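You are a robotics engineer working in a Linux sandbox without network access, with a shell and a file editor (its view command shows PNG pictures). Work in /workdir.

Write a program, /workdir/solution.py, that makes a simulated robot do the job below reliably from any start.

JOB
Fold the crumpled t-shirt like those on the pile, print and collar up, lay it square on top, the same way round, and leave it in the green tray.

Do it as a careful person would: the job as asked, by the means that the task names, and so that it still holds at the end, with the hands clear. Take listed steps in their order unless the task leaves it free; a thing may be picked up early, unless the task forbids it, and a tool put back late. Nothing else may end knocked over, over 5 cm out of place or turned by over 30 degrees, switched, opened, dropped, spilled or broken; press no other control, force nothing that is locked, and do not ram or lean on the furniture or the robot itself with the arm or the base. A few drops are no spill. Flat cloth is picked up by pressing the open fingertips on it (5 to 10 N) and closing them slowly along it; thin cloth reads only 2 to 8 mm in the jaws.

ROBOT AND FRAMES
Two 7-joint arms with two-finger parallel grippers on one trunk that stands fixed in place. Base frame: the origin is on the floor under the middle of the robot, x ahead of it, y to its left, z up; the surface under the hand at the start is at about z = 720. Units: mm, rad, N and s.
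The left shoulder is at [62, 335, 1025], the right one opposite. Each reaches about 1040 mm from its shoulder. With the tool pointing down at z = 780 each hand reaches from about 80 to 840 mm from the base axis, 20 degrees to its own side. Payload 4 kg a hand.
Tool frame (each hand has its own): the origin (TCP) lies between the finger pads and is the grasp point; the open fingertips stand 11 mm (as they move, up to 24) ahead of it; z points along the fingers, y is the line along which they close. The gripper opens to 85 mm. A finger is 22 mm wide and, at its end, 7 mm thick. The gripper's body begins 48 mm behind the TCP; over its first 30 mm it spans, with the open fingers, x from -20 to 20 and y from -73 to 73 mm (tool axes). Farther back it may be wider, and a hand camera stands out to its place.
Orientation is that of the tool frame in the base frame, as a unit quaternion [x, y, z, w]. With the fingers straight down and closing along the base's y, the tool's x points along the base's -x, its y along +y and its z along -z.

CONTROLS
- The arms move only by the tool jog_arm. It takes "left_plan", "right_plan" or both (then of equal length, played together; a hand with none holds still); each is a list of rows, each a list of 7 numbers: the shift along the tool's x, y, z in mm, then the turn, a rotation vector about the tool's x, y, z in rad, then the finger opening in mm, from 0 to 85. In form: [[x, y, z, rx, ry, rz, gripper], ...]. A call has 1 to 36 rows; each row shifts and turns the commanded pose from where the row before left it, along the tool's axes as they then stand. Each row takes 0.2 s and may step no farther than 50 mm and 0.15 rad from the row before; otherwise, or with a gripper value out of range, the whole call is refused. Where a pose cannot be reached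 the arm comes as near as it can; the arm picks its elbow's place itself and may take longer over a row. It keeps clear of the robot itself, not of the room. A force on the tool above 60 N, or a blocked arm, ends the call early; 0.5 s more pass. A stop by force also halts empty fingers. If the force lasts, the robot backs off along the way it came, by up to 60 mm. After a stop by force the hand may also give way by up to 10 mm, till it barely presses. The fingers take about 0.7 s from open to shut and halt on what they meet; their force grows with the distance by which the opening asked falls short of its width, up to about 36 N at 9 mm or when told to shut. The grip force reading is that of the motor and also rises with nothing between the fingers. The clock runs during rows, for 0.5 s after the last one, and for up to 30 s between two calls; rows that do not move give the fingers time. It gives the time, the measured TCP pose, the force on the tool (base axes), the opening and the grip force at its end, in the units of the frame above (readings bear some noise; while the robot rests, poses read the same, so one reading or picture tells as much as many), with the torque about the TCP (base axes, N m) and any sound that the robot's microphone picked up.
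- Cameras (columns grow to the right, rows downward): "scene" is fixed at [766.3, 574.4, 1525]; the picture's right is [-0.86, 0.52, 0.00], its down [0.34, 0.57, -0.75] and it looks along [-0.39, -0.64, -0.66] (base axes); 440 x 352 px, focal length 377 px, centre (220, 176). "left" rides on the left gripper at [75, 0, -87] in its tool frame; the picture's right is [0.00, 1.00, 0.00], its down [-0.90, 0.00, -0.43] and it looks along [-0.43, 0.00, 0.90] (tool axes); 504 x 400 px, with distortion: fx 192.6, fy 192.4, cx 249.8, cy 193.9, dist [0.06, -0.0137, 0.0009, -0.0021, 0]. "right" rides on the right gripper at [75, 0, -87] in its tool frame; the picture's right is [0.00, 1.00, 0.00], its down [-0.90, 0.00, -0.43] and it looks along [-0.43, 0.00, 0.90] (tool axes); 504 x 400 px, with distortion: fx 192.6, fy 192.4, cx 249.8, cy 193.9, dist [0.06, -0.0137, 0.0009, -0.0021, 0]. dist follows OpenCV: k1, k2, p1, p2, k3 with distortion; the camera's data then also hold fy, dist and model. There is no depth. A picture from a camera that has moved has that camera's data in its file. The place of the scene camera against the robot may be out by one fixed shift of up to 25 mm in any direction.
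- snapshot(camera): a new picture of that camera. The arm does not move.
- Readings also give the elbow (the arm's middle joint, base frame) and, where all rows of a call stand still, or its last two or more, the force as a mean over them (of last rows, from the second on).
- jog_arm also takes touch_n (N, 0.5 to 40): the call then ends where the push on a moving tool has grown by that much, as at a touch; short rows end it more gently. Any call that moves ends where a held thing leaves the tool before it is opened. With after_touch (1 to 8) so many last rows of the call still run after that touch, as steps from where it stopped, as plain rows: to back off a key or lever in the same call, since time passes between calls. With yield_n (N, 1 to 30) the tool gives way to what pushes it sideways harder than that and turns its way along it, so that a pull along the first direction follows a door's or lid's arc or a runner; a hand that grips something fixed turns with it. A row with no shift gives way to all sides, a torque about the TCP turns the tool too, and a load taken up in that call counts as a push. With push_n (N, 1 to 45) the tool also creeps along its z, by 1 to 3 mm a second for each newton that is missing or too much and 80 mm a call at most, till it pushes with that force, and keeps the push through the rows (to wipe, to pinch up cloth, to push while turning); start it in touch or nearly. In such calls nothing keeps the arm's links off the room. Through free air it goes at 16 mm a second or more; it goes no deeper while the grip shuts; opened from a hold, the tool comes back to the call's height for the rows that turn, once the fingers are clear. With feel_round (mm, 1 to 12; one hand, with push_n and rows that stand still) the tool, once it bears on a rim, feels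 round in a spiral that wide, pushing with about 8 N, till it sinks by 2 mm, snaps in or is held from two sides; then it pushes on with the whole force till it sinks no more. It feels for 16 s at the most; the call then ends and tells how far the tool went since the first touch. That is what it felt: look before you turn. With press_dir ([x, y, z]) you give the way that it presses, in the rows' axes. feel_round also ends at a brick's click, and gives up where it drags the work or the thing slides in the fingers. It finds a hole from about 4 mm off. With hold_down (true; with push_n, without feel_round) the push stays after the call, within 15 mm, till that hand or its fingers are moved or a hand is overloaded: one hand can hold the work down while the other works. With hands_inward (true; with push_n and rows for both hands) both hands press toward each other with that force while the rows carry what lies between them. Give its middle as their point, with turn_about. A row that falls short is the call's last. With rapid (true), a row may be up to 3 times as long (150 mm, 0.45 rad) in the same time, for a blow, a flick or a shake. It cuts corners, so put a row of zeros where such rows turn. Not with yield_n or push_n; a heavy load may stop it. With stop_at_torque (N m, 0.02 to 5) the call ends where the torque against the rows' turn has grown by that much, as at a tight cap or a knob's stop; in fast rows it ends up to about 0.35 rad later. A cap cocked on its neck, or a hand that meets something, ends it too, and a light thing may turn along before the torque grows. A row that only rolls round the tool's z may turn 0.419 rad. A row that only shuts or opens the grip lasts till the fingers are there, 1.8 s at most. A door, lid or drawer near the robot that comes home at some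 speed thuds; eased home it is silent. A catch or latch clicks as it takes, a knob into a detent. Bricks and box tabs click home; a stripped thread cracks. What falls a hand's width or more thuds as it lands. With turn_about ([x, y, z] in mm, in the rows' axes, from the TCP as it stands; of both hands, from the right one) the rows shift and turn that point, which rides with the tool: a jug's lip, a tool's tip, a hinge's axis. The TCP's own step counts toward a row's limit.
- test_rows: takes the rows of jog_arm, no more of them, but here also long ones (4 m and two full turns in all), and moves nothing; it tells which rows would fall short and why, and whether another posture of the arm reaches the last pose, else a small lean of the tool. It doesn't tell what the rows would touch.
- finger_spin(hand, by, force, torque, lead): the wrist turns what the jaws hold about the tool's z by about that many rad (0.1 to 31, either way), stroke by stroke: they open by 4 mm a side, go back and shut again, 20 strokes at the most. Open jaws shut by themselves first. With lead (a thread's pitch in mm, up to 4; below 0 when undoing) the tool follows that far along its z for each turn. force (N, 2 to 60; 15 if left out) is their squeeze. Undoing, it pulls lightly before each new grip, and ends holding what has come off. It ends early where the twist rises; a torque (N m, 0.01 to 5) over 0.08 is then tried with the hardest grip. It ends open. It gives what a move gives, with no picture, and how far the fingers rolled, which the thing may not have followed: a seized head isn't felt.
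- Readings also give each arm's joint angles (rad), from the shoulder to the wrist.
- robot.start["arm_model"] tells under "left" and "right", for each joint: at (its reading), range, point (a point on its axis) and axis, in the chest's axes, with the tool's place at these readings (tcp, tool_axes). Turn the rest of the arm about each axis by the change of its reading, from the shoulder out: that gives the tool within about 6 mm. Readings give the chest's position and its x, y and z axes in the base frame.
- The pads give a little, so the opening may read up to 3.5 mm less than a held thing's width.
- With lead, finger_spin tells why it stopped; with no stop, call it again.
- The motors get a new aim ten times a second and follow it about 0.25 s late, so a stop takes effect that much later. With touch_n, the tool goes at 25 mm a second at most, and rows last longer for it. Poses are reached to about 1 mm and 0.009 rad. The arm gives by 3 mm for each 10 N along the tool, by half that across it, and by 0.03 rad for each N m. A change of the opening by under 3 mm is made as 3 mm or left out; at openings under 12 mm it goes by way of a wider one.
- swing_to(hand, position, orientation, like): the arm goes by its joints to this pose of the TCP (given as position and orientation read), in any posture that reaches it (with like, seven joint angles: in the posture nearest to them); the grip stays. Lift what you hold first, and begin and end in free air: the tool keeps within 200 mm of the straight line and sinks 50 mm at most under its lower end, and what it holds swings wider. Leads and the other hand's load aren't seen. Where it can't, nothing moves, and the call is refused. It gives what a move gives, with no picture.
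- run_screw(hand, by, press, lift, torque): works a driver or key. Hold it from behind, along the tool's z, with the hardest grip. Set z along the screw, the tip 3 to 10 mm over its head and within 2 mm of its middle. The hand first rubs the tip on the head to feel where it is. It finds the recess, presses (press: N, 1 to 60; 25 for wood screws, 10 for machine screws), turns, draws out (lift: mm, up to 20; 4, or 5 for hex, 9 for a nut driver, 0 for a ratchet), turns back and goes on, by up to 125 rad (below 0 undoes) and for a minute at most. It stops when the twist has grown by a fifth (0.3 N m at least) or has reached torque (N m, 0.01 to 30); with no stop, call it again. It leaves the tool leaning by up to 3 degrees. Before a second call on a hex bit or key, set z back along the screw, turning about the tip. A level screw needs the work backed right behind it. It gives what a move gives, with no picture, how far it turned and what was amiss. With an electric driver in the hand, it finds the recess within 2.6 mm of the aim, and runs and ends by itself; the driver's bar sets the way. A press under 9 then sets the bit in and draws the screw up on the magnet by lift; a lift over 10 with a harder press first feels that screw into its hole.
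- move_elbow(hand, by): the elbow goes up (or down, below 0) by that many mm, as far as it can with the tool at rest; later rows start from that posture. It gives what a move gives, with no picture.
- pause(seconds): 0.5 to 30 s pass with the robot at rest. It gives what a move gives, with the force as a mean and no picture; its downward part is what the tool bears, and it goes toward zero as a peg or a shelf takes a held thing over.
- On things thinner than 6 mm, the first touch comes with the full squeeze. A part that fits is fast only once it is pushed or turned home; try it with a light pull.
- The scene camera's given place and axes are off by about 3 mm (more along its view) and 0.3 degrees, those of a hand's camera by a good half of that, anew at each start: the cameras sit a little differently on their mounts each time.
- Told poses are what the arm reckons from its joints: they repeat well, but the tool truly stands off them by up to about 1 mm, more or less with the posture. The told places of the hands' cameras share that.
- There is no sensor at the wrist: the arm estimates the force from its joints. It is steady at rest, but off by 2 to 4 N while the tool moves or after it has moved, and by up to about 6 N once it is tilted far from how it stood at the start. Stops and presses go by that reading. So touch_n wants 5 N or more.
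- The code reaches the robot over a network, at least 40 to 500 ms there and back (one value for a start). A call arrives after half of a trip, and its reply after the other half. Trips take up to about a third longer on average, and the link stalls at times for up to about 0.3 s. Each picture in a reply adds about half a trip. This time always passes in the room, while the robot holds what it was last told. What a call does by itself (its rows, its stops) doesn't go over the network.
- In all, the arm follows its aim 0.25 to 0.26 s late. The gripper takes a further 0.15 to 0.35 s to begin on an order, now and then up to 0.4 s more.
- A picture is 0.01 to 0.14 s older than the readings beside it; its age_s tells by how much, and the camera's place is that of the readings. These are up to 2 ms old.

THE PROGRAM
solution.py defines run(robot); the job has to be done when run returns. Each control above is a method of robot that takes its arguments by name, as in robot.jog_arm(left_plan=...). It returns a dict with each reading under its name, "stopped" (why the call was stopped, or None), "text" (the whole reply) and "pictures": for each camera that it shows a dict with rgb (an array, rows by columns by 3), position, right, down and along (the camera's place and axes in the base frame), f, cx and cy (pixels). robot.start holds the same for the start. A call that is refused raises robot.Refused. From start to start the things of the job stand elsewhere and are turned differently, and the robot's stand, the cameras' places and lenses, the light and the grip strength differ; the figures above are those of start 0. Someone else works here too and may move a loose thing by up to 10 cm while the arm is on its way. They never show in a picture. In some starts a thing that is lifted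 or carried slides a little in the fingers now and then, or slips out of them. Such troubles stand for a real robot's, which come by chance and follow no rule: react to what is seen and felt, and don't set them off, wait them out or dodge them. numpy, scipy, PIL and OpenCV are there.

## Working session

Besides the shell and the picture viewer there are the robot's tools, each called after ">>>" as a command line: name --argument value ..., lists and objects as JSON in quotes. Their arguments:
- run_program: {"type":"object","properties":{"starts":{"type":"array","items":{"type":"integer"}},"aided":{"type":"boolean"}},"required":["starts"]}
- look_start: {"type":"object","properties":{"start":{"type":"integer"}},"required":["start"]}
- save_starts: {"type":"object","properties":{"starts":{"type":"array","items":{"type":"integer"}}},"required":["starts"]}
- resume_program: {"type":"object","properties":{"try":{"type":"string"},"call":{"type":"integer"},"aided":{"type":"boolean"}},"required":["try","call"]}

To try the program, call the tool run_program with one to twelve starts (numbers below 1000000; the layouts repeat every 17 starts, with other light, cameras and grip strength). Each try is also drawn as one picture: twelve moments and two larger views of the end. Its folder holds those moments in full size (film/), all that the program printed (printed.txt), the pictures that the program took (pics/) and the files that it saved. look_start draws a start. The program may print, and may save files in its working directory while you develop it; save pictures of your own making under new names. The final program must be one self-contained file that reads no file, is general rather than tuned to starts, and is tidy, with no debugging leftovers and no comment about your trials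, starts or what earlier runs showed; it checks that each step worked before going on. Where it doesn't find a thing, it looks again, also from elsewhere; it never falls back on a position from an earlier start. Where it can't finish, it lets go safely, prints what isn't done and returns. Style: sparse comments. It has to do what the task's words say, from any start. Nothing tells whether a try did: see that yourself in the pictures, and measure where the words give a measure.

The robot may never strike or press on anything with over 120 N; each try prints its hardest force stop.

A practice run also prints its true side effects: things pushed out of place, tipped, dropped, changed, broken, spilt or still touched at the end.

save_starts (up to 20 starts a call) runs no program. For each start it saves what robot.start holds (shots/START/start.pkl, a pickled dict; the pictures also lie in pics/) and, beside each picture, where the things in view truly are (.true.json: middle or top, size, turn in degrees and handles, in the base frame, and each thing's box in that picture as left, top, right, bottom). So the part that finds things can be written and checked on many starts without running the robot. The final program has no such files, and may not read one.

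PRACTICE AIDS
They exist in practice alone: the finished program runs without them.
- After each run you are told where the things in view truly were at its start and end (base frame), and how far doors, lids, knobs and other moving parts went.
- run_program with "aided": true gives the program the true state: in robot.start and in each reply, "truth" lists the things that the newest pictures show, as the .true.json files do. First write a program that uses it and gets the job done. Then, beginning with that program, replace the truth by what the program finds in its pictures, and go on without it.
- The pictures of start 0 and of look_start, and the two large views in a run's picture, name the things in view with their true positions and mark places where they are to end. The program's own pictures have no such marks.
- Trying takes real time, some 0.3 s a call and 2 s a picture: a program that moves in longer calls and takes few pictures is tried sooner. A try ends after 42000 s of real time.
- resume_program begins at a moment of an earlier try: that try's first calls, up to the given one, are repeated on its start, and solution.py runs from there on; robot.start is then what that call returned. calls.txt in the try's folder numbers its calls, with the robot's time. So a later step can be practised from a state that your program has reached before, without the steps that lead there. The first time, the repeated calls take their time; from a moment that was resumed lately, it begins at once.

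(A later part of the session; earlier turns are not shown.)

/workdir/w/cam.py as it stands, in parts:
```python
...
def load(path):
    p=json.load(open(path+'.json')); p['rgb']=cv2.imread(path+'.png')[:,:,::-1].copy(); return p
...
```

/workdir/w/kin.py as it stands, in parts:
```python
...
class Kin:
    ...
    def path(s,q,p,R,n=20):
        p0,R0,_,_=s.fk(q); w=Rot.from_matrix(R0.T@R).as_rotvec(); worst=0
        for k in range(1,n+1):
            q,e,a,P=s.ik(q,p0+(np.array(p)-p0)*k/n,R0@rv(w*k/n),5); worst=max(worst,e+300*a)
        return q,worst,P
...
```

>>> run_program --starts '[26,27,28,29,30,31,32,33]' --aided true

```text
start 26: the program ran to its end; ended at 13 s after 11 calls; force stops 0; side effects: none; picture: runs/006_start26/film.png
truly, at the start (base frame, mm): shirt tray top [575.0, -421.0, 724.0], turned -108.0 degrees; yellow t-shirt middle [536.0, 170.0, 755.0], its own corners (two of the hem, then the upper outer ends) [[515.0, 71.0, 729.0], [565.0, 149.0, 725.0], [630.0, 202.0, 730.0], [437.0, 178.0, 725.0]], the middle of its top edge [547.0, 269.0, 730.0], 23% lying open; folded yellow t-shirt middle [570.0, -415.0, 754.0], turned -107.0 degrees; washing basket middle [529.0, 173.0, 742.0], turned -116.0 degrees; folded yellow t-shirt middle [571.0, -424.0, 734.0], turned -110.0 degrees; green tray middle [575.0, -421.0, 750.0], turned -108.0 degrees
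truly, at the end (base frame, mm): shirt tray top [575.0, -421.0, 724.0], turned -108.0 degrees; yellow t-shirt middle [536.0, 170.0, 755.0], its own corners (two of the hem, then the upper outer ends) [[515.0, 71.0, 729.0], [565.0, 149.0, 725.0], [630.0, 202.0, 730.0], [437.0, 178.0, 725.0]], the middle of its top edge [547.0, 269.0, 730.0], 23% lying open; folded yellow t-shirt middle [570.0, -415.0, 754.0], turned -107.0 degrees; folded yellow t-shirt middle [571.0, -424.0, 734.0], turned -110.0 degrees; green tray middle [575.0, -421.0, 750.0], turned -108.0 degrees

start 27: the program ran to its end; ended at 16 s after 11 calls; force stops 0; side effects: none; picture: runs/006_start27/film.png
truly, at the start (base frame, mm): shirt tray top [546.0, -276.0, 724.0], turned -81.0 degrees; yellow t-shirt middle [508.0, 373.0, 755.0], its own corners (two of the hem, then the upper outer ends) [[554.0, 283.0, 729.0], [545.0, 376.0, 725.0], [562.0, 457.0, 730.0], [426.0, 318.0, 725.0]], the middle of its top edge [456.0, 458.0, 730.0], 23% lying open; folded yellow t-shirt middle [539.0, -273.0, 754.0], turned -79.0 degrees; folded yellow t-shirt middle [546.0, -275.0, 734.0], turned -82.0 degrees; green tray middle [546.0, -276.0, 750.0], turned -81.0 degrees; washing basket middle [502.0, 372.0, 742.0], turned -78.0 degrees
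truly, at the end (base frame, mm): shirt tray top [546.0, -276.0, 724.0], turned -81.0 degrees; yellow t-shirt middle [508.0, 373.0, 755.0], its own corners (two of the hem, then the upper outer ends) [[554.0, 283.0, 729.0], [545.0, 376.0, 725.0], [562.0, 457.0, 730.0], [426.0, 318.0, 725.0]], the middle of its top edge [456.0, 458.0, 730.0], 23% lying open; folded yellow t-shirt middle [539.0, -273.0, 754.0], turned -79.0 degrees; folded yellow t-shirt middle [546.0, -275.0, 734.0], turned -82.0 degrees; green tray middle [546.0, -276.0, 750.0], turned -81.0 degrees; washing basket middle [502.0, 372.0, 742.0], turned -78.0 degrees

start 28: the program ran to its end; ended at 13 s after 11 calls; force stops 0; side effects: none; picture: runs/006_start28/film.png
truly, at the start (base frame, mm): shirt tray top [501.0, -169.0, 724.0], turned -63.0 degrees; yellow t-shirt middle [429.0, 493.0, 755.0], its own corners (two of the hem, then the upper outer ends) [[425.0, 392.0, 729.0], [462.0, 478.0, 725.0], [517.0, 541.0, 730.0], [330.0, 485.0, 725.0]], the middle of its top edge [424.0, 592.0, 730.0], 22% lying open; folded yellow t-shirt middle [493.0, -169.0, 754.0], turned -61.0 degrees; folded yellow t-shirt middle [500.0, -171.0, 734.0], turned -64.0 degrees; green tray middle [501.0, -169.0, 750.0], turned -63.0 degrees; washing basket middle [423.0, 495.0, 742.0], turned -107.0 degrees
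truly, at the end (base frame, mm): shirt tray top [501.0, -169.0, 724.0], turned -63.0 degrees; yellow t-shirt middle [429.0, 493.0, 755.0], its own corners (two of the hem, then the upper outer ends) [[425.0, 392.0, 729.0], [462.0, 478.0, 725.0], [517.0, 541.0, 730.0], [330.0, 485.0, 725.0]], the middle of its top edge [424.0, 592.0, 730.0], 22% lying open; folded yellow t-shirt middle [493.0, -169.0, 754.0], turned -61.0 degrees; folded yellow t-shirt middle [500.0, -171.0, 734.0], turned -64.0 degrees; green tray middle [501.0, -169.0, 750.0], turned -63.0 degrees; washing basket middle [423.0, 495.0, 742.0], turned -107.0 degrees

start 29: the program ran to its end; ended at 13 s after 11 calls; force stops 0; side effects: none; picture: runs/006_start29/film.png
truly, at the start (base frame, mm): shirt tray top [635.0, -622.0, 724.0], turned 148.0 degrees; yellow t-shirt middle [394.0, 139.0, 755.0], its own corners (two of the hem, then the upper outer ends) [[414.0, 40.0, 729.0], [430.0, 131.0, 725.0], [468.0, 206.0, 730.0], [300.0, 107.0, 725.0]], the middle of its top edge [366.0, 234.0, 730.0], 23% lying open; washing basket middle [388.0, 139.0, 742.0], turned -93.0 degrees; folded yellow t-shirt middle [642.0, -619.0, 754.0], turned 149.0 degrees; folded yellow t-shirt middle [636.0, -615.0, 734.0], turned 146.0 degrees; green tray middle [635.0, -622.0, 750.0], turned 148.0 degrees
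truly, at the end (base frame, mm): shirt tray top [635.0, -622.0, 724.0], turned 148.0 degrees; yellow t-shirt middle [394.0, 139.0, 755.0], its own corners (two of the hem, then the upper outer ends) [[414.0, 40.0, 729.0], [430.0, 131.0, 725.0], [468.0, 206.0, 730.0], [300.0, 107.0, 725.0]], the middle of its top edge [366.0, 234.0, 730.0], 23% lying open; folded yellow t-shirt middle [642.0, -619.0, 754.0], turned 149.0 degrees; folded yellow t-shirt middle [636.0, -615.0, 734.0], turned 146.0 degrees; green tray middle [635.0, -622.0, 750.0], turned 148.0 degrees

start 30: the program ran to its end; ended at 28 s after 28 calls; force stops 0; side effects: none; picture: runs/006_start30/film.png
truly, at the start (base frame, mm): shirt tray top [661.0, -395.0, 724.0], turned -67.0 degrees; yellow t-shirt middle [656.0, 257.0, 755.0], its own corners (two of the hem, then the upper outer ends) [[638.0, 157.0, 729.0], [686.0, 237.0, 725.0], [749.0, 291.0, 730.0], [557.0, 263.0, 725.0]], the middle of its top edge [665.0, 355.0, 730.0], 22% lying open; folded yellow t-shirt middle [654.0, -393.0, 754.0], turned -66.0 degrees; folded yellow t-shirt middle [661.0, -394.0, 734.0], turned -69.0 degrees; green tray middle [661.0, -395.0, 750.0], turned -67.0 degrees; washing basket middle [650.0, 259.0, 742.0], turned -115.0 degrees
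truly, at the end (base frame, mm): shirt tray top [661.0, -395.0, 724.0], turned -67.0 degrees; yellow t-shirt middle [656.0, 257.0, 755.0], its own corners (two of the hem, then the upper outer ends) [[638.0, 157.0, 729.0], [686.0, 237.0, 725.0], [749.0, 291.0, 730.0], [557.0, 263.0, 725.0]], the middle of its top edge [665.0, 355.0, 730.0], 22% lying open; washing basket middle [650.0, 259.0, 742.0], turned -115.0 degrees; folded yellow t-shirt middle [654.0, -393.0, 754.0], turned -66.0 degrees; green tray middle [661.0, -395.0, 750.0], turned -67.0 degrees; folded yellow t-shirt middle [661.0, -394.0, 734.0], turned -69.0 degrees

start 31: the program ran to its end; ended at 11 s after 11 calls; force stops 0; side effects: none; picture: runs/006_start31/film.png
truly, at the start (base frame, mm): shirt tray top [555.0, -369.0, 724.0], turned 10.0 degrees; yellow t-shirt middle [454.0, 343.0, 755.0], its own corners (two of the hem, then the upper outer ends) [[463.0, 242.0, 729.0], [489.0, 331.0, 725.0], [535.0, 401.0, 730.0], [357.0, 322.0, 725.0]], the middle of its top edge [436.0, 440.0, 730.0], 23% lying open; folded yellow t-shirt middle [552.0, -376.0, 754.0], turned 11.0 degrees; folded yellow t-shirt middle [554.0, -369.0, 734.0], turned 8.0 degrees; green tray middle [555.0, -369.0, 750.0], turned 10.0 degrees; washing basket middle [447.0, 343.0, 742.0], turned -99.0 degrees
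truly, at the end (base frame, mm): shirt tray top [555.0, -369.0, 724.0], turned 10.0 degrees; yellow t-shirt middle [454.0, 343.0, 755.0], its own corners (two of the hem, then the upper outer ends) [[463.0, 242.0, 729.0], [489.0, 331.0, 725.0], [535.0, 401.0, 730.0], [357.0, 322.0, 725.0]], the middle of its top edge [436.0, 440.0, 730.0], 23% lying open; folded yellow t-shirt middle [552.0, -376.0, 754.0], turned 11.0 degrees; folded yellow t-shirt middle [554.0, -369.0, 734.0], turned 8.0 degrees; green tray middle [555.0, -369.0, 750.0], turned 10.0 degrees; washing basket middle [447.0, 343.0, 742.0], turned -99.0 degrees

start 32: the program ran to its end; ended at 16 s after 11 calls; force stops 0; side effects: none; picture: runs/006_start32/film.png
truly, at the start (base frame, mm): shirt tray top [656.0, -745.0, 724.0], turned 99.0 degrees; yellow t-shirt middle [525.0, 125.0, 755.0], its own corners (two of the hem, then the upper outer ends) [[513.0, 24.0, 729.0], [557.0, 106.0, 725.0], [616.0, 165.0, 730.0], [426.0, 124.0, 725.0]], the middle of its top edge [528.0, 224.0, 730.0], 23% lying open; folded yellow t-shirt middle [663.0, -748.0, 754.0], turned 101.0 degrees; folded yellow t-shirt middle [656.0, -746.0, 734.0], turned 98.0 degrees; washing basket middle [519.0, 127.0, 742.0], turned -111.0 degrees; green tray middle [656.0, -745.0, 750.0], turned 99.0 degrees
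truly, at the end (base frame, mm): shirt tray top [656.0, -745.0, 724.0], turned 99.0 degrees; yellow t-shirt middle [525.0, 125.0, 755.0], its own corners (two of the hem, then the upper outer ends) [[513.0, 24.0, 729.0], [557.0, 106.0, 725.0], [616.0, 165.0, 730.0], [426.0, 124.0, 725.0]], the middle of its top edge [528.0, 224.0, 730.0], 23% lying open; folded yellow t-shirt middle [663.0, -748.0, 754.0], turned 101.0 degrees; folded yellow t-shirt middle [656.0, -746.0, 734.0], turned 98.0 degrees; green tray middle [656.0, -745.0, 750.0], turned 99.0 degrees

start 33: the program ran to its end; ended at 16 s after 11 calls; force stops 0; side effects: none; picture: runs/006_start33/film.png
truly, at the start (base frame, mm): shirt tray top [616.0, -455.0, 724.0], turned -22.0 degrees; yellow t-shirt middle [500.0, 209.0, 755.0], its own corners (two of the hem, then the upper outer ends) [[527.0, 112.0, 729.0], [536.0, 204.0, 725.0], [569.0, 281.0, 730.0], [408.0, 171.0, 725.0]], the middle of its top edge [465.0, 302.0, 730.0], 23% lying open; folded yellow t-shirt middle [610.0, -460.0, 754.0], turned -21.0 degrees; folded yellow t-shirt middle [618.0, -461.0, 734.0], turned -23.0 degrees; green tray middle [616.0, -455.0, 750.0], turned -22.0 degrees; washing basket middle [493.0, 208.0, 742.0], turned -89.0 degrees
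truly, at the end (base frame, mm): shirt tray top [616.0, -455.0, 724.0], turned -22.0 degrees; yellow t-shirt middle [500.0, 209.0, 755.0], its own corners (two of the hem, then the upper outer ends) [[527.0, 112.0, 729.0], [536.0, 204.0, 725.0], [569.0, 281.0, 730.0], [408.0, 171.0, 725.0]], the middle of its top edge [465.0, 302.0, 730.0], 23% lying open; folded yellow t-shirt middle [610.0, -460.0, 754.0], turned -21.0 degrees; folded yellow t-shirt middle [618.0, -461.0, 734.0], turned -23.0 degrees; green tray middle [616.0, -455.0, 750.0], turned -22.0 degrees; washing basket middle [493.0, 208.0, 742.0], turned -89.0 degrees
```

```bash
cd /workdir; ls runs | tr '\n' ' '; head -1 runs/00[56]_start{17,26}/log.txt 2>/dev/null; ls -l --time-style=full-iso runs/005_start17/log.txt runs/006_start26/log.txt; cut -c1-420 runs/005_start21/log.txt
```

```text
002_start0 003_start10 003_start14 003_start4 003_start5 003_start6 003_start8 004_start0 004_start1 004_start10 004_start11 004_start14 004_start15 004_start16 004_start4 004_start5 004_start6 004_start8 004_start9 005_start17 005_start18 005_start19 005_start20 005_start21 005_start22 005_start23 005_start24 005_start25 006_start26 006_start27 006_start28 006_start29 006_start30 006_start31 006_start32 006_start33 ==> runs/005_start17/log.txt <==
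 . t3.1 dt3.1 r7 n9 l[480 330 1130 0.00 0.20 0.00 e1 F-1,0,1 w85.2] r[480 -330 1130 0.00 0.20 0.00 e1 F1,-2,-2 w85.2] 

==> runs/006_start26/log.txt <==
 . t3.4 dt3.4 r7 n9 l[480 330 1130 0.00 0.20 0.00 e1 F0,-2,-1 w85.3] r[480 -330 1130 0.00 0.20 0.00 e1 F0,-0,1 w85.3] 
-rw-r--r-- 1 agent agent 606 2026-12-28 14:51:45.647140122 +0000 runs/005_start17/log.txt
-rw-r--r-- 1 agent agent 604 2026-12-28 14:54:13.675146366 +0000 runs/006_start26/log.txt
 . t3.3 dt3.3 r10 n9 l[480 330 1130 0.00 0.20 0.00 e1 F-1,0,-0 w85.3] r[480 -330 1130 0.00 0.20 0.00 e1 F0,1,-0 w85.3] 
 . t5.5 dt2.2 r6 n2 l[417 304 930 0.05 0.20 0.01 e0 F-1,0,-0 w85.3] r[400 -400 1000 0.00 0.00 0.00 e1 F1,-2,2 w85.3] 
 . t8.1 dt2.6 r6 n3 l[400 500 1000 0.00 -0.00 0.00 e1 F-1,-0,-0 w85.3] r[658 -425 930 -0.07 0.20 -0.01 e1 F-0,-0,2 w85.3] 
 . t10.5 dt2.4 r6 n3 l[411 404 930 0.05 0.20 0.01 e0 F0,-1,-1 w85.3] r[400 -400 1000 0.00 0.00 0.00 e1 F-1,1,1 w85.3] 
 . t12.1 dt1.6 r4 n3 l[400 500 1000 0.00 -0.00 0.00 e0 F0,-1,-0 w85.3] r[664 -325 930 -0.07 0.20 -0.01 e1 F-1,2,2 w85.3] 
 . t18.6 dt6.5 r14 n5 l[450 190 950 1.57 0.00 0.00 e0 F-1,0,-2 w40.3] r[450 -190 950 -1.57 0.00 0.00 e1 F0,-2,3 w39.7] 
 . t19.4 dt0.8 r2 n1 l[450 190 900 1.57 0.00 0.00 e1 F-0,-0,-0 w40.3] r[450 -190 900 -1.57 0.00 0.00 e0 F-1,1,2 w39.7] 
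closest (1, -1) 0 left hand would fall short: row 14 (row 14: the arm would meet the other arm; short by 10.0 mm and 0.0 rad; another posture of the arm reaches the last pose)
 . t21.2 dt1.8 r5 n1 l[450 190 900 1.57 0.00 -0.25 e0 F-1,1,1 w40.3] r[450 -190 900 -1.57 0.00 0.25 e0 F1,-0,1 w39.7] 
closest (1, -1) 0.25 every row is in reach
 . t22.3 dt1.1 r2 n1 l[450 190 900 1.57 0.00 -0.45 e1 F1,1,-0 w40.3] r[450 -190 900 -1.57 0.00 0.45 e1 F-2,-0,0 w39.7] 
closest (1, -1) 0.45 every row is in reach
 . t24.3 dt2.0 r4 n5 l[450 190 900 0.00 0.00 0.00 e0 F-0,0,-1 w40.3] r[450 -190 900 0.00 0.00 0.00 e1 F0,1,1 w39.7] 
closest (0, 0) 0 left hand would fall short: row 14 (row 14: the arm would meet the other arm; short by 9.0 mm and 0.0 rad; another posture of the arm reaches the last pose)
 . t25.6 dt1.3 r3 n1 l[450 190 900 0.00 0.00 -0.30 e0 F-1,0,-0 w40.3] r[450 -190 900 0.00 0.00 0.30 e0 F-0,-1,0 w39.7] 
closest (0, 0) 0.30 every row is in reach
 . t27.6 dt2.0 r4 n5 l[450 190 900 -1.57 0.00 0.00 e1 F-0,0,-0 w40.3] r[450 -190 900 1.57 0.00 0.00 e0 F-1,2,3 w39.7] 
closest (-1, 1) 0 left hand would fall short: row 14 (row 14: the arm would meet the other arm; short by 9.0 mm and 0.0 rad; another posture of the arm reaches the last pose)
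 . t29.0 dt1.4 r3 n2 l[450 190 900 -1.57 0.00 -0.40 e1 F0,0,-1 w40.3] r[450 -190 900 1.57 0.00 0.40 e0 F0,-1,2 w39.7] 
closest (-1, 1) 0.40 every row is in reach
```

```bash
cd /workdir && ls && cat src/a_base.py && cat src/debug.py && cat build.py && ls w runs
```

```text
build.py
pics
runs
shots
solution.py
src
start0
w
"""Spread a crumpled t-shirt on the table, fold it like those on the pile and lay it on top."""
import cv2
import numpy as np
from scipy.optimize import minimize
from scipy.spatial.transform import Rotation

HANDS = ('left', 'right')
SIDE = {'left': 1, 'right': -1}
SHOULDER = {'left': np.array([62.0, 335, 1025]), 'right': np.array([62.0, -335, 1025])}
UPPER_ARM, FOREARM = 420.6, 314.5
TIP = 24.0          # shut fingertips ahead of the TCP
HAND = 334.0        # shut fingertips ahead of the wrist
TABLE = 720.0


class Trouble(Exception):
    """A step did not work."""


def unit(v):
    v = np.asarray(v, float)
    return v / max(np.linalg.norm(v), 1e-9)


def heading(angle):
    return np.array([np.cos(angle), np.sin(angle)])


def angle_of(v):
    return float(np.arctan2(v[1], v[0]))


def left_of(v):
    return np.array([-v[1], v[0]])


def wrap(angle):
    return (angle + np.pi) % (2 * np.pi) - np.pi


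def dist(a, b):
    return float(np.linalg.norm(np.subtract(a, b)))


# ---------------------------------------------------------------- arms
# A pose is [x, y, z of the fingertips, yaw, lean x, lean y, opening]. The yaw is the heading of the
# camera's side of the hand; the lean is the way the fingers point off the vertical, in rad.

def pose(xy, z, yaw, lean=(0, 0), gap=0):
    return np.array([xy[0], xy[1], z, yaw, lean[0], lean[1], gap], float)


def altered(p, shift=(0, 0), up=0, gap=None):
    q = p + [shift[0], shift[1], up, 0, 0, 0, 0]
    if gap is not None:
        q[6] = gap
    return q


def axes(p):
    c, s = np.cos(p[3]), np.sin(p[3])
    return Rotation.from_rotvec([p[5], -p[4], 0]).as_matrix() @ [[c, s, 0], [s, -c, 0], [0, 0, -1]]


def pointing(p):
    tilt = np.hypot(p[4], p[5])
    return np.append(p[4:6] * np.sinc(tilt / np.pi), -np.cos(tilt))


def skeleton(hand, p):
    """Shoulder, raised elbow, wrist and fingertips."""
    shoulder, wrist = SHOULDER[hand], p[:3] - HAND * pointing(p)
    span = min(dist(wrist, shoulder), UPPER_ARM + FOREARM - 1)
    way = unit(wrist - shoulder)
    along = (UPPER_ARM ** 2 - FOREARM ** 2 + span ** 2) / (2 * span)
    rise = np.sqrt(max(UPPER_ARM ** 2 - along ** 2, 0))
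    return np.array([shoulder, shoulder + along * way + rise * unit([0, 0, 1] - way[2] * way), wrist, p[:3]])


def reachable(hand, p):
    shoulder, elbow, wrist, tip = skeleton(hand, p)
    bend = np.arccos(np.clip(unit(wrist - elbow) @ unit(tip - wrist), -1, 1))
    return 270 < dist(wrist, shoulder) < 708 and bend < 1.92


def outward(hand, xy):
    return unit(np.asarray(xy)[:2] - SHOULDER[hand][:2])


def leaned(hand, xy, z, yaw, gap=0, base=(0, 0)):
    """The pose with the least added lean that the arm reaches."""
    for tilt in np.arange(0, 1.25, 0.04):
        p = pose(xy, z, yaw, np.add(base, tilt * outward(hand, xy)), gap)
        if reachable(hand, p):
            return p
    raise Trouble(f'the {hand} hand does not reach {np.round(xy)} at height {z:.0f}')


def twist(hand, xy, yaw):
    """How far the last joint is from the middle of its range."""
    return abs(yaw - angle_of(outward(hand, xy)))


def arm_gap(left, right):
    """Room between the two arms."""
    t = np.linspace(0, 1, 9)[:, None, None]
    radius = np.stack([np.full(9, 52.0), np.full(9, 48.0), np.interp(t.ravel(), [0, 0.7, 0.8, 1], [62, 62, 45, 15])], 1)
    a, b = ((k[:-1] + t * np.diff(k, axis=0)).reshape(-1, 3) for k in (skeleton('left', left), skeleton('right', right)))
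    return float((np.linalg.norm(a[:, None] - b, axis=2) - radius.ravel()[:, None] - radius.ravel()).min())


class Arms:
    def __init__(self, robot):
        self.robot, self.state, self.at = robot, robot.start, {}
        for hand in HANDS:
            roll = self.state[hand + '_joint angles'][6]
            self.at[hand] = self.measured(hand, -SIDE[hand] * roll, min(85, self.width(hand)))

    def width(self, hand):
        return self.state[hand + '_width']

    def force(self, hand):
        return np.array(self.state[hand + '_contact_force'])

    def measured(self, hand, near_yaw, gap):
        frame = Rotation.from_quat(self.state[hand + '_orientation']).as_matrix()
        z = frame[:, 2]
        lean = unit(z[:2]) * np.arccos(np.clip(-z[2], -1, 1))
        x = Rotation.from_rotvec([-lean[1], lean[0], 0]).apply(frame[:, 0])
        tip = self.state[hand + '_position'] + TIP * z
        return pose(tip, tip[2], near_yaw + wrap(angle_of(x) - near_yaw), lean, gap)

    def move(self, *legs, fast=False, pressing=False, **options):
        """Go through the legs. A leg maps hands to poses; 'rows' sets its least number of rows."""
        hands = [h for h in HANDS if any(h in leg for leg in legs)]
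        step, turn = (110, 0.36) if fast else (44, 0.135)
        track = [{h: self.at[h] for h in hands}]
        for leg in legs:
            a = track[-1]
            b = {h: leg.get(h, a[h]) for h in hands}
            n = leg.get('rows', 1)
            for h in hands:
                swing = dist(a[h][3:6], b[h][3:6])
                n = max(n, int(np.ceil((dist(a[h][:3], b[h][:3]) + TIP * swing) / step)), int(np.ceil(swing / turn)))
            track += [{h: a[h] + (b[h] - a[h]) * k / n for h in hands} for k in range(1, n + 1)]
        if fast:
            options['rapid'] = True
        for first in range(1, len(track), 36):
            self._play(track[first:first + 36], pressing, options)
            if self.state['stopped']:
                break

    def _play(self, track, pressing, options):
        plans = {}
        for hand in track[0]:
            poses = [self.at[hand]] + [row[hand] for row in track]
            frames = [axes(p) for p in poses]
            tcps = [p[:3] - TIP * f[:, 2] for p, f in zip(poses, frames)]
            plans[hand + '_plan'] = [
                [*(frames[i].T @ (tcps[i + 1] - tcps[i])).tolist(),
                 *Rotation.from_matrix(frames[i].T @ frames[i + 1]).as_rotvec().tolist(),
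                 float(np.clip(poses[i + 1][6], 0, 85))] for i in range(len(track))]
        try:
            self.state = self.robot.jog_arm(**plans, **options)
        except self.robot.Refused as refusal:
            raise Trouble(f'a move was refused: {refusal}')
        log_move(self, track, options)  #D
        short = False
        for hand, goal in track[-1].items():
            nearest = min([self.at[hand]] + [row[hand] for row in track],
                          key=lambda p: dist(axes(p), Rotation.from_quat(self.state[hand + '_orientation']).as_matrix()))
            now = self.measured(hand, nearest[3], goal[6])
            miss = dist(now[:3], goal[:3]) + 100 * dist(now[3:6], goal[3:6])
            short |= miss > 25
            self.at[hand] = now if self.state['stopped'] or miss > (25 if pressing else 7) else goal
        if 'touch_n' not in options and (short or self.state['stopped']):
            raise Trouble(f"a move ended early: {self.state['stopped'] or 'out of reach'}")

    def picture(self, camera):
        return self.robot.snapshot(camera=camera)['pictures'][camera]


import time as _time
_T = {'real': _time.time(), 't': 0}
def _f(v): return ' '.join(str(int(round(x))) if abs(x) > 9 else '%.2f' % x for x in np.ravel(v))
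def log(*a):
    with open('log.txt', 'a') as f: print(*[_f(x) if isinstance(x, (np.ndarray, float, np.floating)) else x for x in a], file=f)
def log_move(arms, track, options):
    L = arms.state; now = _time.time()
    log(' . t%.1f dt%.1f r%.0f n%d' % (L['t'], L['t'] - _T['t'], now - _T['real'], len(track)), *[
        '%s[%s e%.0f F%s w%.1f]' % (h[0], _f(g[:6]), dist(arms.measured(h, g[3], 0)[:3], g[:3]), ','.join('%.0f' % x for x in arms.force(h)), arms.width(h)) for h, g in track[-1].items()], (L['stopped'] or '')[:90])
    _T.update(real=now, t=L['t'])
    for ln in L['text'].split('\n'):
        if ln and not ln.startswith(('t:', 'left_', 'right_', 'chest', 'left joints', 'right joints', 'stopped')): log('    >', ln[:250])
import sys,re,glob
# build.py [final] [extra files]: joins src/[a-z]_*.py into solution.py; '#D' lines and debug.py only in debug builds
final='final' in sys.argv; files=[a for a in sys.argv[1:] if a.endswith('.py')] or sorted(glob.glob('src/[a-z]_*.py'))
s='\n\n'.join(open(f).read() for f in files)
if final: s=''.join(l for l in s.splitlines(True) if not l.rstrip().endswith('#D'))
else: s+=open('src/debug.py').read()
open('solution.py','w').write(s)
runs:
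002_start0
003_start10
003_start14
003_start4
003_start5
003_start6
003_start8
004_start0
004_start1
004_start10
004_start11
004_start14
004_start15
004_start16
004_start4
004_start5
004_start6
004_start8
004_start9
005_start17
005_start18
005_start19
005_start20
005_start21
005_start22
005_start23
005_start24
005_start25
006_start26
006_start27
006_start28
006_start29
006_start30
006_start31
006_start32
006_start33

w:
a.png
cam.py
kin.py
lay.py
lib0.py
m.py
m0.png
m1.png
m2.png
m3.png
mock0.py
mont.py
o.py
x_survey.py
```

```bash
cd /workdir && cat w/x_survey.py w/cam.py w/o.py w/m.py w/mock0.py; ls runs/005_start17 runs/005_start17/pics
```

```text
def run(robot):
    a = Arms(robot)
    T = {x['name'] + ('1' if x['name'].startswith('folded') and x['centre'][2] > 745 else ''): x for x in robot.start['truth']}
    def pic(c):
        L = robot.snapshot(camera=c)
        for x in L['truth']: T[x['name'] + ('1' if x['name'].startswith('folded') and x['centre'][2] > 745 else '')] = x
    a.move({h: leaned(h, (480, 330 * SIDE[h]), 1130, 0, 85, (0.2, 0)) for h in HANDS}, fast=True)
    pic('left'); pic('right')
    b, t = np.array(T['washing basket']['centre'][:2]), np.array(T['green tray']['centre'][:2] if 'green tray' in T else [680, -700])
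    for d in (-50, 50):
        for h, c, z in (('left', b, 930), ('right', t, 930)):
            o = outward(h, c); yaw = angle_of(o)
            a.move({h: leaned(h, c - 20 * o + d * left_of(o), z, yaw, 85, 0.2 * o)} | ({'left': pose((400, 500), 1000, 0, gap=85)} if h == 'right' else {'right': pose((400, -400), 1000, 0, gap=85)}), fast=True)
            pic(h)
    import pickle; pickle.dump(T, open('T.pkl', 'wb'))
    if abs(robot.start['left_position'][0] - 517) > 8: return
    a.move({h: pose((450, 190 * SIDE[h]), 950, SIDE[h] * pi2, gap=40) for h in HANDS}, fast=True)
    for yaws, lean in (((1, -1), 0), ((1, -1), 0.25), ((1, -1), 0.45), ((0, 0), 0), ((0, 0), 0.3), ((-1, 1), 0), ((-1, 1), 0.4)):
        a.move({h: pose((450, 190 * SIDE[h]), 900, y * pi2, (0, -SIDE[h] * lean), gap=40) for h, y in zip(HANDS, yaws)}, fast=True)
        try:
            r = robot.test_rows(**{h + '_plan': [[*(axes(a.at[h]).T @ [0, -SIDE[h] * 10, 0]).tolist(), 0, 0, 0, 40]] * 18 for h in HANDS})
            log('closest', yaws, lean, r['text'][:500].replace('\n', ' | '))
        except Exception as e: log('test', repr(e))
        if yaws == (1, -1) and lean == 0: pic('scene'); pic('left')
pi2 = np.pi / 2
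import numpy as np, cv2, json
def load(path):
    p=json.load(open(path+'.json')); p['rgb']=cv2.imread(path+'.png')[:,:,::-1].copy(); return p
def project(p,X):
    d=np.asarray(X,float)-np.array(p['position'])
    z=d@np.array(p['along']); zz=np.where(z>1,z,1); x=d@np.array(p['right'])/zz; y=d@np.array(p['down'])/zz
    ok=z>1
    if 'dist' in p:
        k1,k2,p1,p2,k3=p['dist']; r=x*x+y*y; ok&=r<3.2; f=1+k1*r+k2*r*r
        x,y=x*f+2*p1*x*y+p2*(r+2*x*x),y*f+p1*(r+2*y*y)+2*p2*x*y
    u=x*p['f']+p['cx']; v=y*p.get('fy',p['f'])+p['cy']
    return np.where(ok,u,-99),np.where(ok,v,-99)
def ortho(p,x0,x1,y0,y1,res=2,z=722):
    # rows: +x up; cols: +y left
    X,Y=np.meshgrid(np.arange(x1,x0,-res),np.arange(y1,y0,-res),indexing='ij')
    u,v=project(p,np.stack([X,Y,X*0+z],-1))
    return cv2.remap(p['rgb'],u.astype('f4'),v.astype('f4'),cv2.INTER_LINEAR)
import sys; sys.path.insert(0,'w')
from cam import *
# o.py out cols x0 x1 y0 y1 res files(no ext)
a=sys.argv; cols=int(a[2]); x0,x1,y0,y1,res=map(float,a[3:8]); T=[]
for f in a[8:]:
    f=f.replace('.png',''); z=724
    if '@' in f: f,z=f.split('@'); z=float(z)
    o=ortho(load(f),x0,x1,y0,y1,res,z)
    for x in range(int(np.ceil(x0/100))*100,int(x1),100): o[int((x1-x)/res)-1,::6]=255; cv2.putText(o,str(x),(0,int((x1-x)/res)-3),0,.35,(255,255,255))
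    for y in range(int(np.ceil(y0/100+.01))*100,int(y1),100): o[::6,int((y1-y)/res)]=255; cv2.putText(o,str(y),(int((y1-y)/res),o.shape[0]-3),0,.35,(255,255,255))
    cv2.putText(o,f.split('/')[1][4:]+' '+f.split('/')[-1],(25,14),0,.45,(255,255,255)); T.append(o)
while len(T)%cols: T.append(T[0]*0)
cv2.imwrite(a[1],np.vstack([np.hstack(T[i:i+cols]) for i in range(0,len(T),cols)])[:,:,::-1])
import sys,cv2,numpy as np
# usage: m.py out cols scale files...
out,cols,sc=sys.argv[1],int(sys.argv[2]),float(sys.argv[3])
ims=[]
for f in sys.argv[4:]:
    im=cv2.imread(f); 
    im=cv2.resize(im,(int(504*sc),int(400*sc)),interpolation=cv2.INTER_CUBIC if sc>1 else cv2.INTER_AREA)
    cv2.putText(im,f.split('/')[-1][:-4],(3,14),0,0.45,(255,255,255),1); ims.append(im)
while len(ims)%cols: ims.append(ims[0]*0)
cv2.imwrite(out,np.vstack([np.hstack(ims[i:i+cols]) for i in range(0,len(ims),cols)]))
import sys,pickle,json,runpy,os,copy; sys.path.insert(0,'/workdir/w')
from kin import *
class Robot:
    class Refused(Exception): pass
    def __init__(s,n):
        s.start=pickle.load(open(f'/workdir/shots/{n}/start.pkl','rb')); s.K={h:Kin(s.start,h) for h in ('left','right')}; s.q={h:s.K[h].at for h in s.K}
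        s.truth=sum([json.load(open(f'/workdir/shots/{n}/pics/000_{c}.true.json'))['things'] for c in ('scene','left','right')],[])
        s.start['truth']=s.truth; s.t=0; s.w={'left':85,'right':85}
    def reply(s):
        L={'t':round(s.t,1),'stopped':None,'text':'','pictures':{}}
        for h in s.K:
            p,R,P,_=s.K[h].fk(s.q[h]); L.update({h+'_position':p.round(1).tolist(),h+'_orientation':Rot.from_matrix(R).as_quat().tolist(),h+'_contact_force':[0,0,0],h+'_width':max(4,s.w[h]),h+'_grip_force':0,h+'_joint angles':s.q[h].tolist(),h+'_elbow':P[3].tolist()})
        return L
    def jog_arm(s,left_plan=None,right_plan=None,rapid=False,**kw):
        if left_plan and right_plan: assert len(left_plan)==len(right_plan)
        for h,P in (('left',left_plan),('right',right_plan)):
            if not P: continue
            assert len(P)<=36; json.dumps(P)
            p,R,_,_=s.K[h].fk(s.q[h]); k=3 if rapid else 1; worst=0
            for r in P:
                assert np.linalg.norm(r[:3])<=50*k and np.linalg.norm(r[3:6])<=(.419 if abs(r[3])+abs(r[4])<1e-9 and k==1 else .15*k) and 0<=r[6]<=85,r
                p=p+R@np.array(r[:3]); R=R@rv(r[3:6]); s.q[h],e,a,_=s.K[h].ik(s.q[h],p,R,6); worst=max(worst,e+300*a); s.w[h]=r[6]
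            if worst>3: print('MOCK short',h,round(worst),p.round(),s.q[h].round(2))
        s.t+=.2*len(left_plan or right_plan)+.7
        return s.reply()
    def pause(s,seconds): s.t+=seconds; return s.reply()
    def snapshot(s,camera):
        s.t+=.3
        x=[t for t in s.truth if t['name']=='yellow t-shirt']
        h=max(s.K,key=lambda h:(s.w[h]<10,s.K[h].fk(s.q[h])[0][2])); p=s.K[h].fk(s.q[h])[0]
        for t in x:
            if s.w[h]<10: t['own_corners']=(p+np.array([[30,40,-200],[0,-40,-250],[0,0,-300],[-40,0,-280]])).tolist()
            else: t['own_corners']=[[400,150,724],[400,-150,724],[700,-200,724],[700,200,724]]
        return {'stopped':None,'text':'','pictures':{camera:s.start['pictures'][camera]},'truth':s.truth}
if __name__=='__main__':
    os.makedirs('/tmp/mock',exist_ok=True); os.chdir('/tmp/mock')
    for n in sys.argv[1:]:
        r=Robot(int(n)); runpy.run_path('/workdir/solution.py')['run'](r); print('start',n,'mock time',round(r.t,1))
runs/005_start17:
T.pkl
calls.txt
film
film.png
log.txt
pics
printed.txt
solution.py

runs/005_start17/pics:
000_left.json
000_left.png
000_right.json
000_right.png
000_scene.json
000_scene.png
002_left.json
002_left.png
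003_right.json
003_right.png
005_left.json
005_left.png
008_right.json
008_right.png
010_left.json
010_left.png
012_right.json
012_right.png
```

```bash
cd /workdir && python3 w/m.py w/m0.png 4 0.8 runs/005_start17/pics/00{2_left,3_right,5_left,8_right}.png runs/005_start18/pics/00{2_left,3_right,5_left,8_right}.png runs/005_start19/pics/00{2_left,3_right,5_left,8_right}.png runs/005_start20/pics/00{2_left,3_right,5_left,8_right}.png; ls runs/005_start18/pics runs/005_start20/pics
```

```text
runs/005_start18/pics:
000_left.json
000_left.png
000_right.json
000_right.png
000_scene.json
000_scene.png
002_left.json
002_left.png
003_right.json
003_right.png
005_left.json
005_left.png
008_right.json
008_right.png
010_left.json
010_left.png
012_right.json
012_right.png

runs/005_start20/pics:
000_left.json
000_left.png
000_right.json
000_right.png
000_scene.json
000_scene.png
002_left.json
002_left.png
003_right.json
003_right.png
006_left.json
006_left.png
008_right.json
008_right.png
011_left.json
011_left.png
013_right.json
013_right.png[ WARN:0@0.065] global loadsave.cpp:275 findDecoder imread_('runs/005_start19/pics/005_left.png'): can't open/read file: check file path/integrity
Traceback (most recent call last):
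  File "/workdir/w/m.py", line 7, in <module>
    im=cv2.resize(im,(int(504*sc),int(400*sc)),interpolation=cv2.INTER_CUBIC if sc>1 else cv2.INTER_AREA)
cv2.error: OpenCV(4.12.0) /io/opencv/modules/imgproc/src/resize.cpp:4208: error: (-215:Assertion failed) !ssize.empty() in function 'resize'
```

View /workdir/w/m0.png

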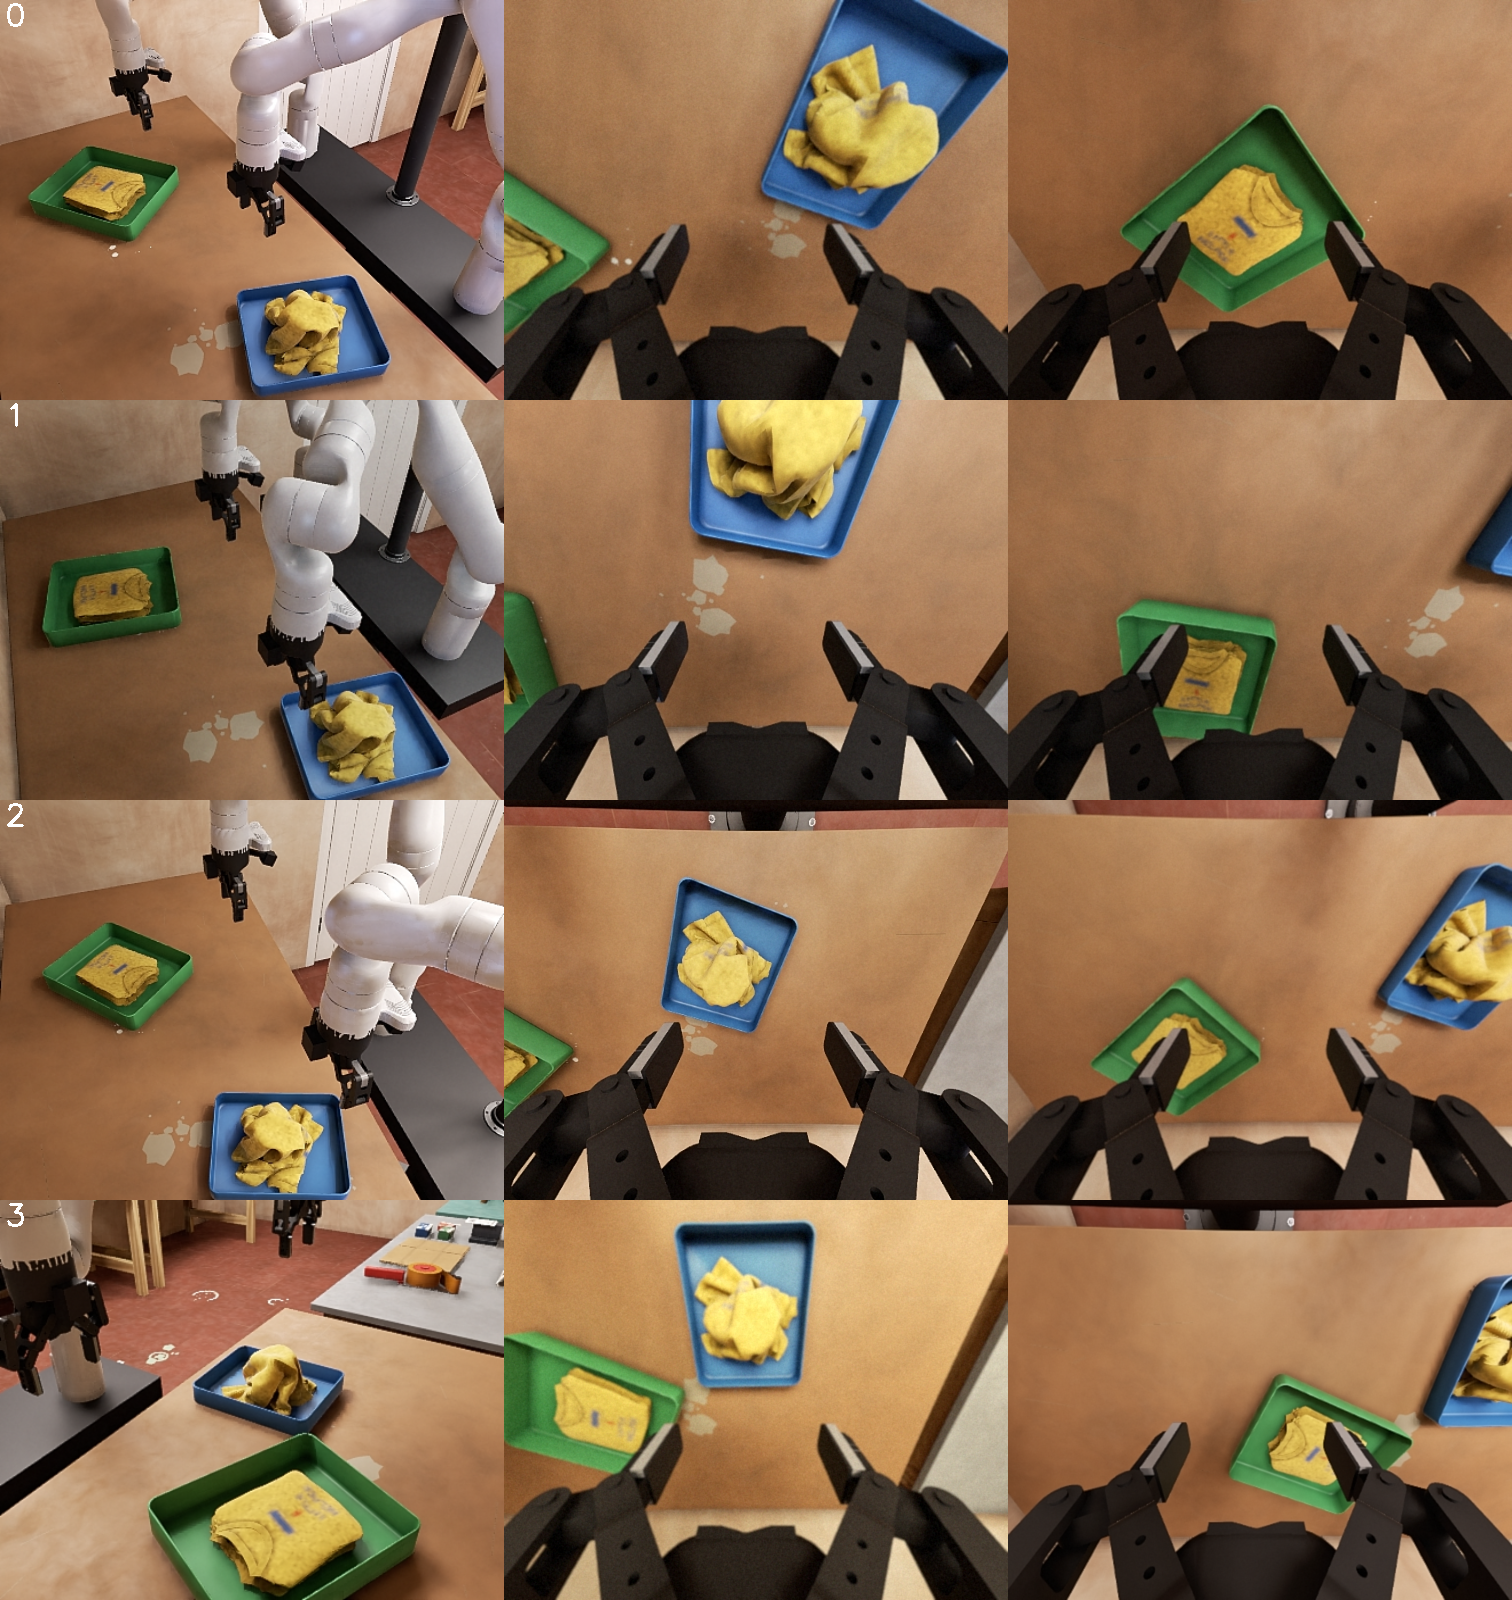

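```bash
cd /workdir && cat > w/sv.py <<'E'
import glob,pickle,sys
sys.path.insert(0,'/workdir/w')
from cam import load
def folder(n): return glob.glob(f'/workdir/runs/00[56]_start{n}')[0]
def names(n):
    f=sorted(x[:-4] for x in glob.glob(folder(n)+'/pics/*.png') if '/000_' not in x)
    return dict(zip(['sl','sr','b1','t1','b2','t2'],f))
def pics(n): return {k:load(v) for k,v in names(n).items()}
def truth(n): return pickle.load(open(folder(n)+'/T.pkl','rb'))
if __name__=='__main__':
    print(*[names(int(n))[k]+'.png' for n in sys.argv[2:] for k in sys.argv[1].split(',')])
E
python3 w/m.py w/m0.png 4 0.85 $(python3 w/sv.py sl,sr,b1,t1 17 18 19 20 21)
```

```text
(no output)
```

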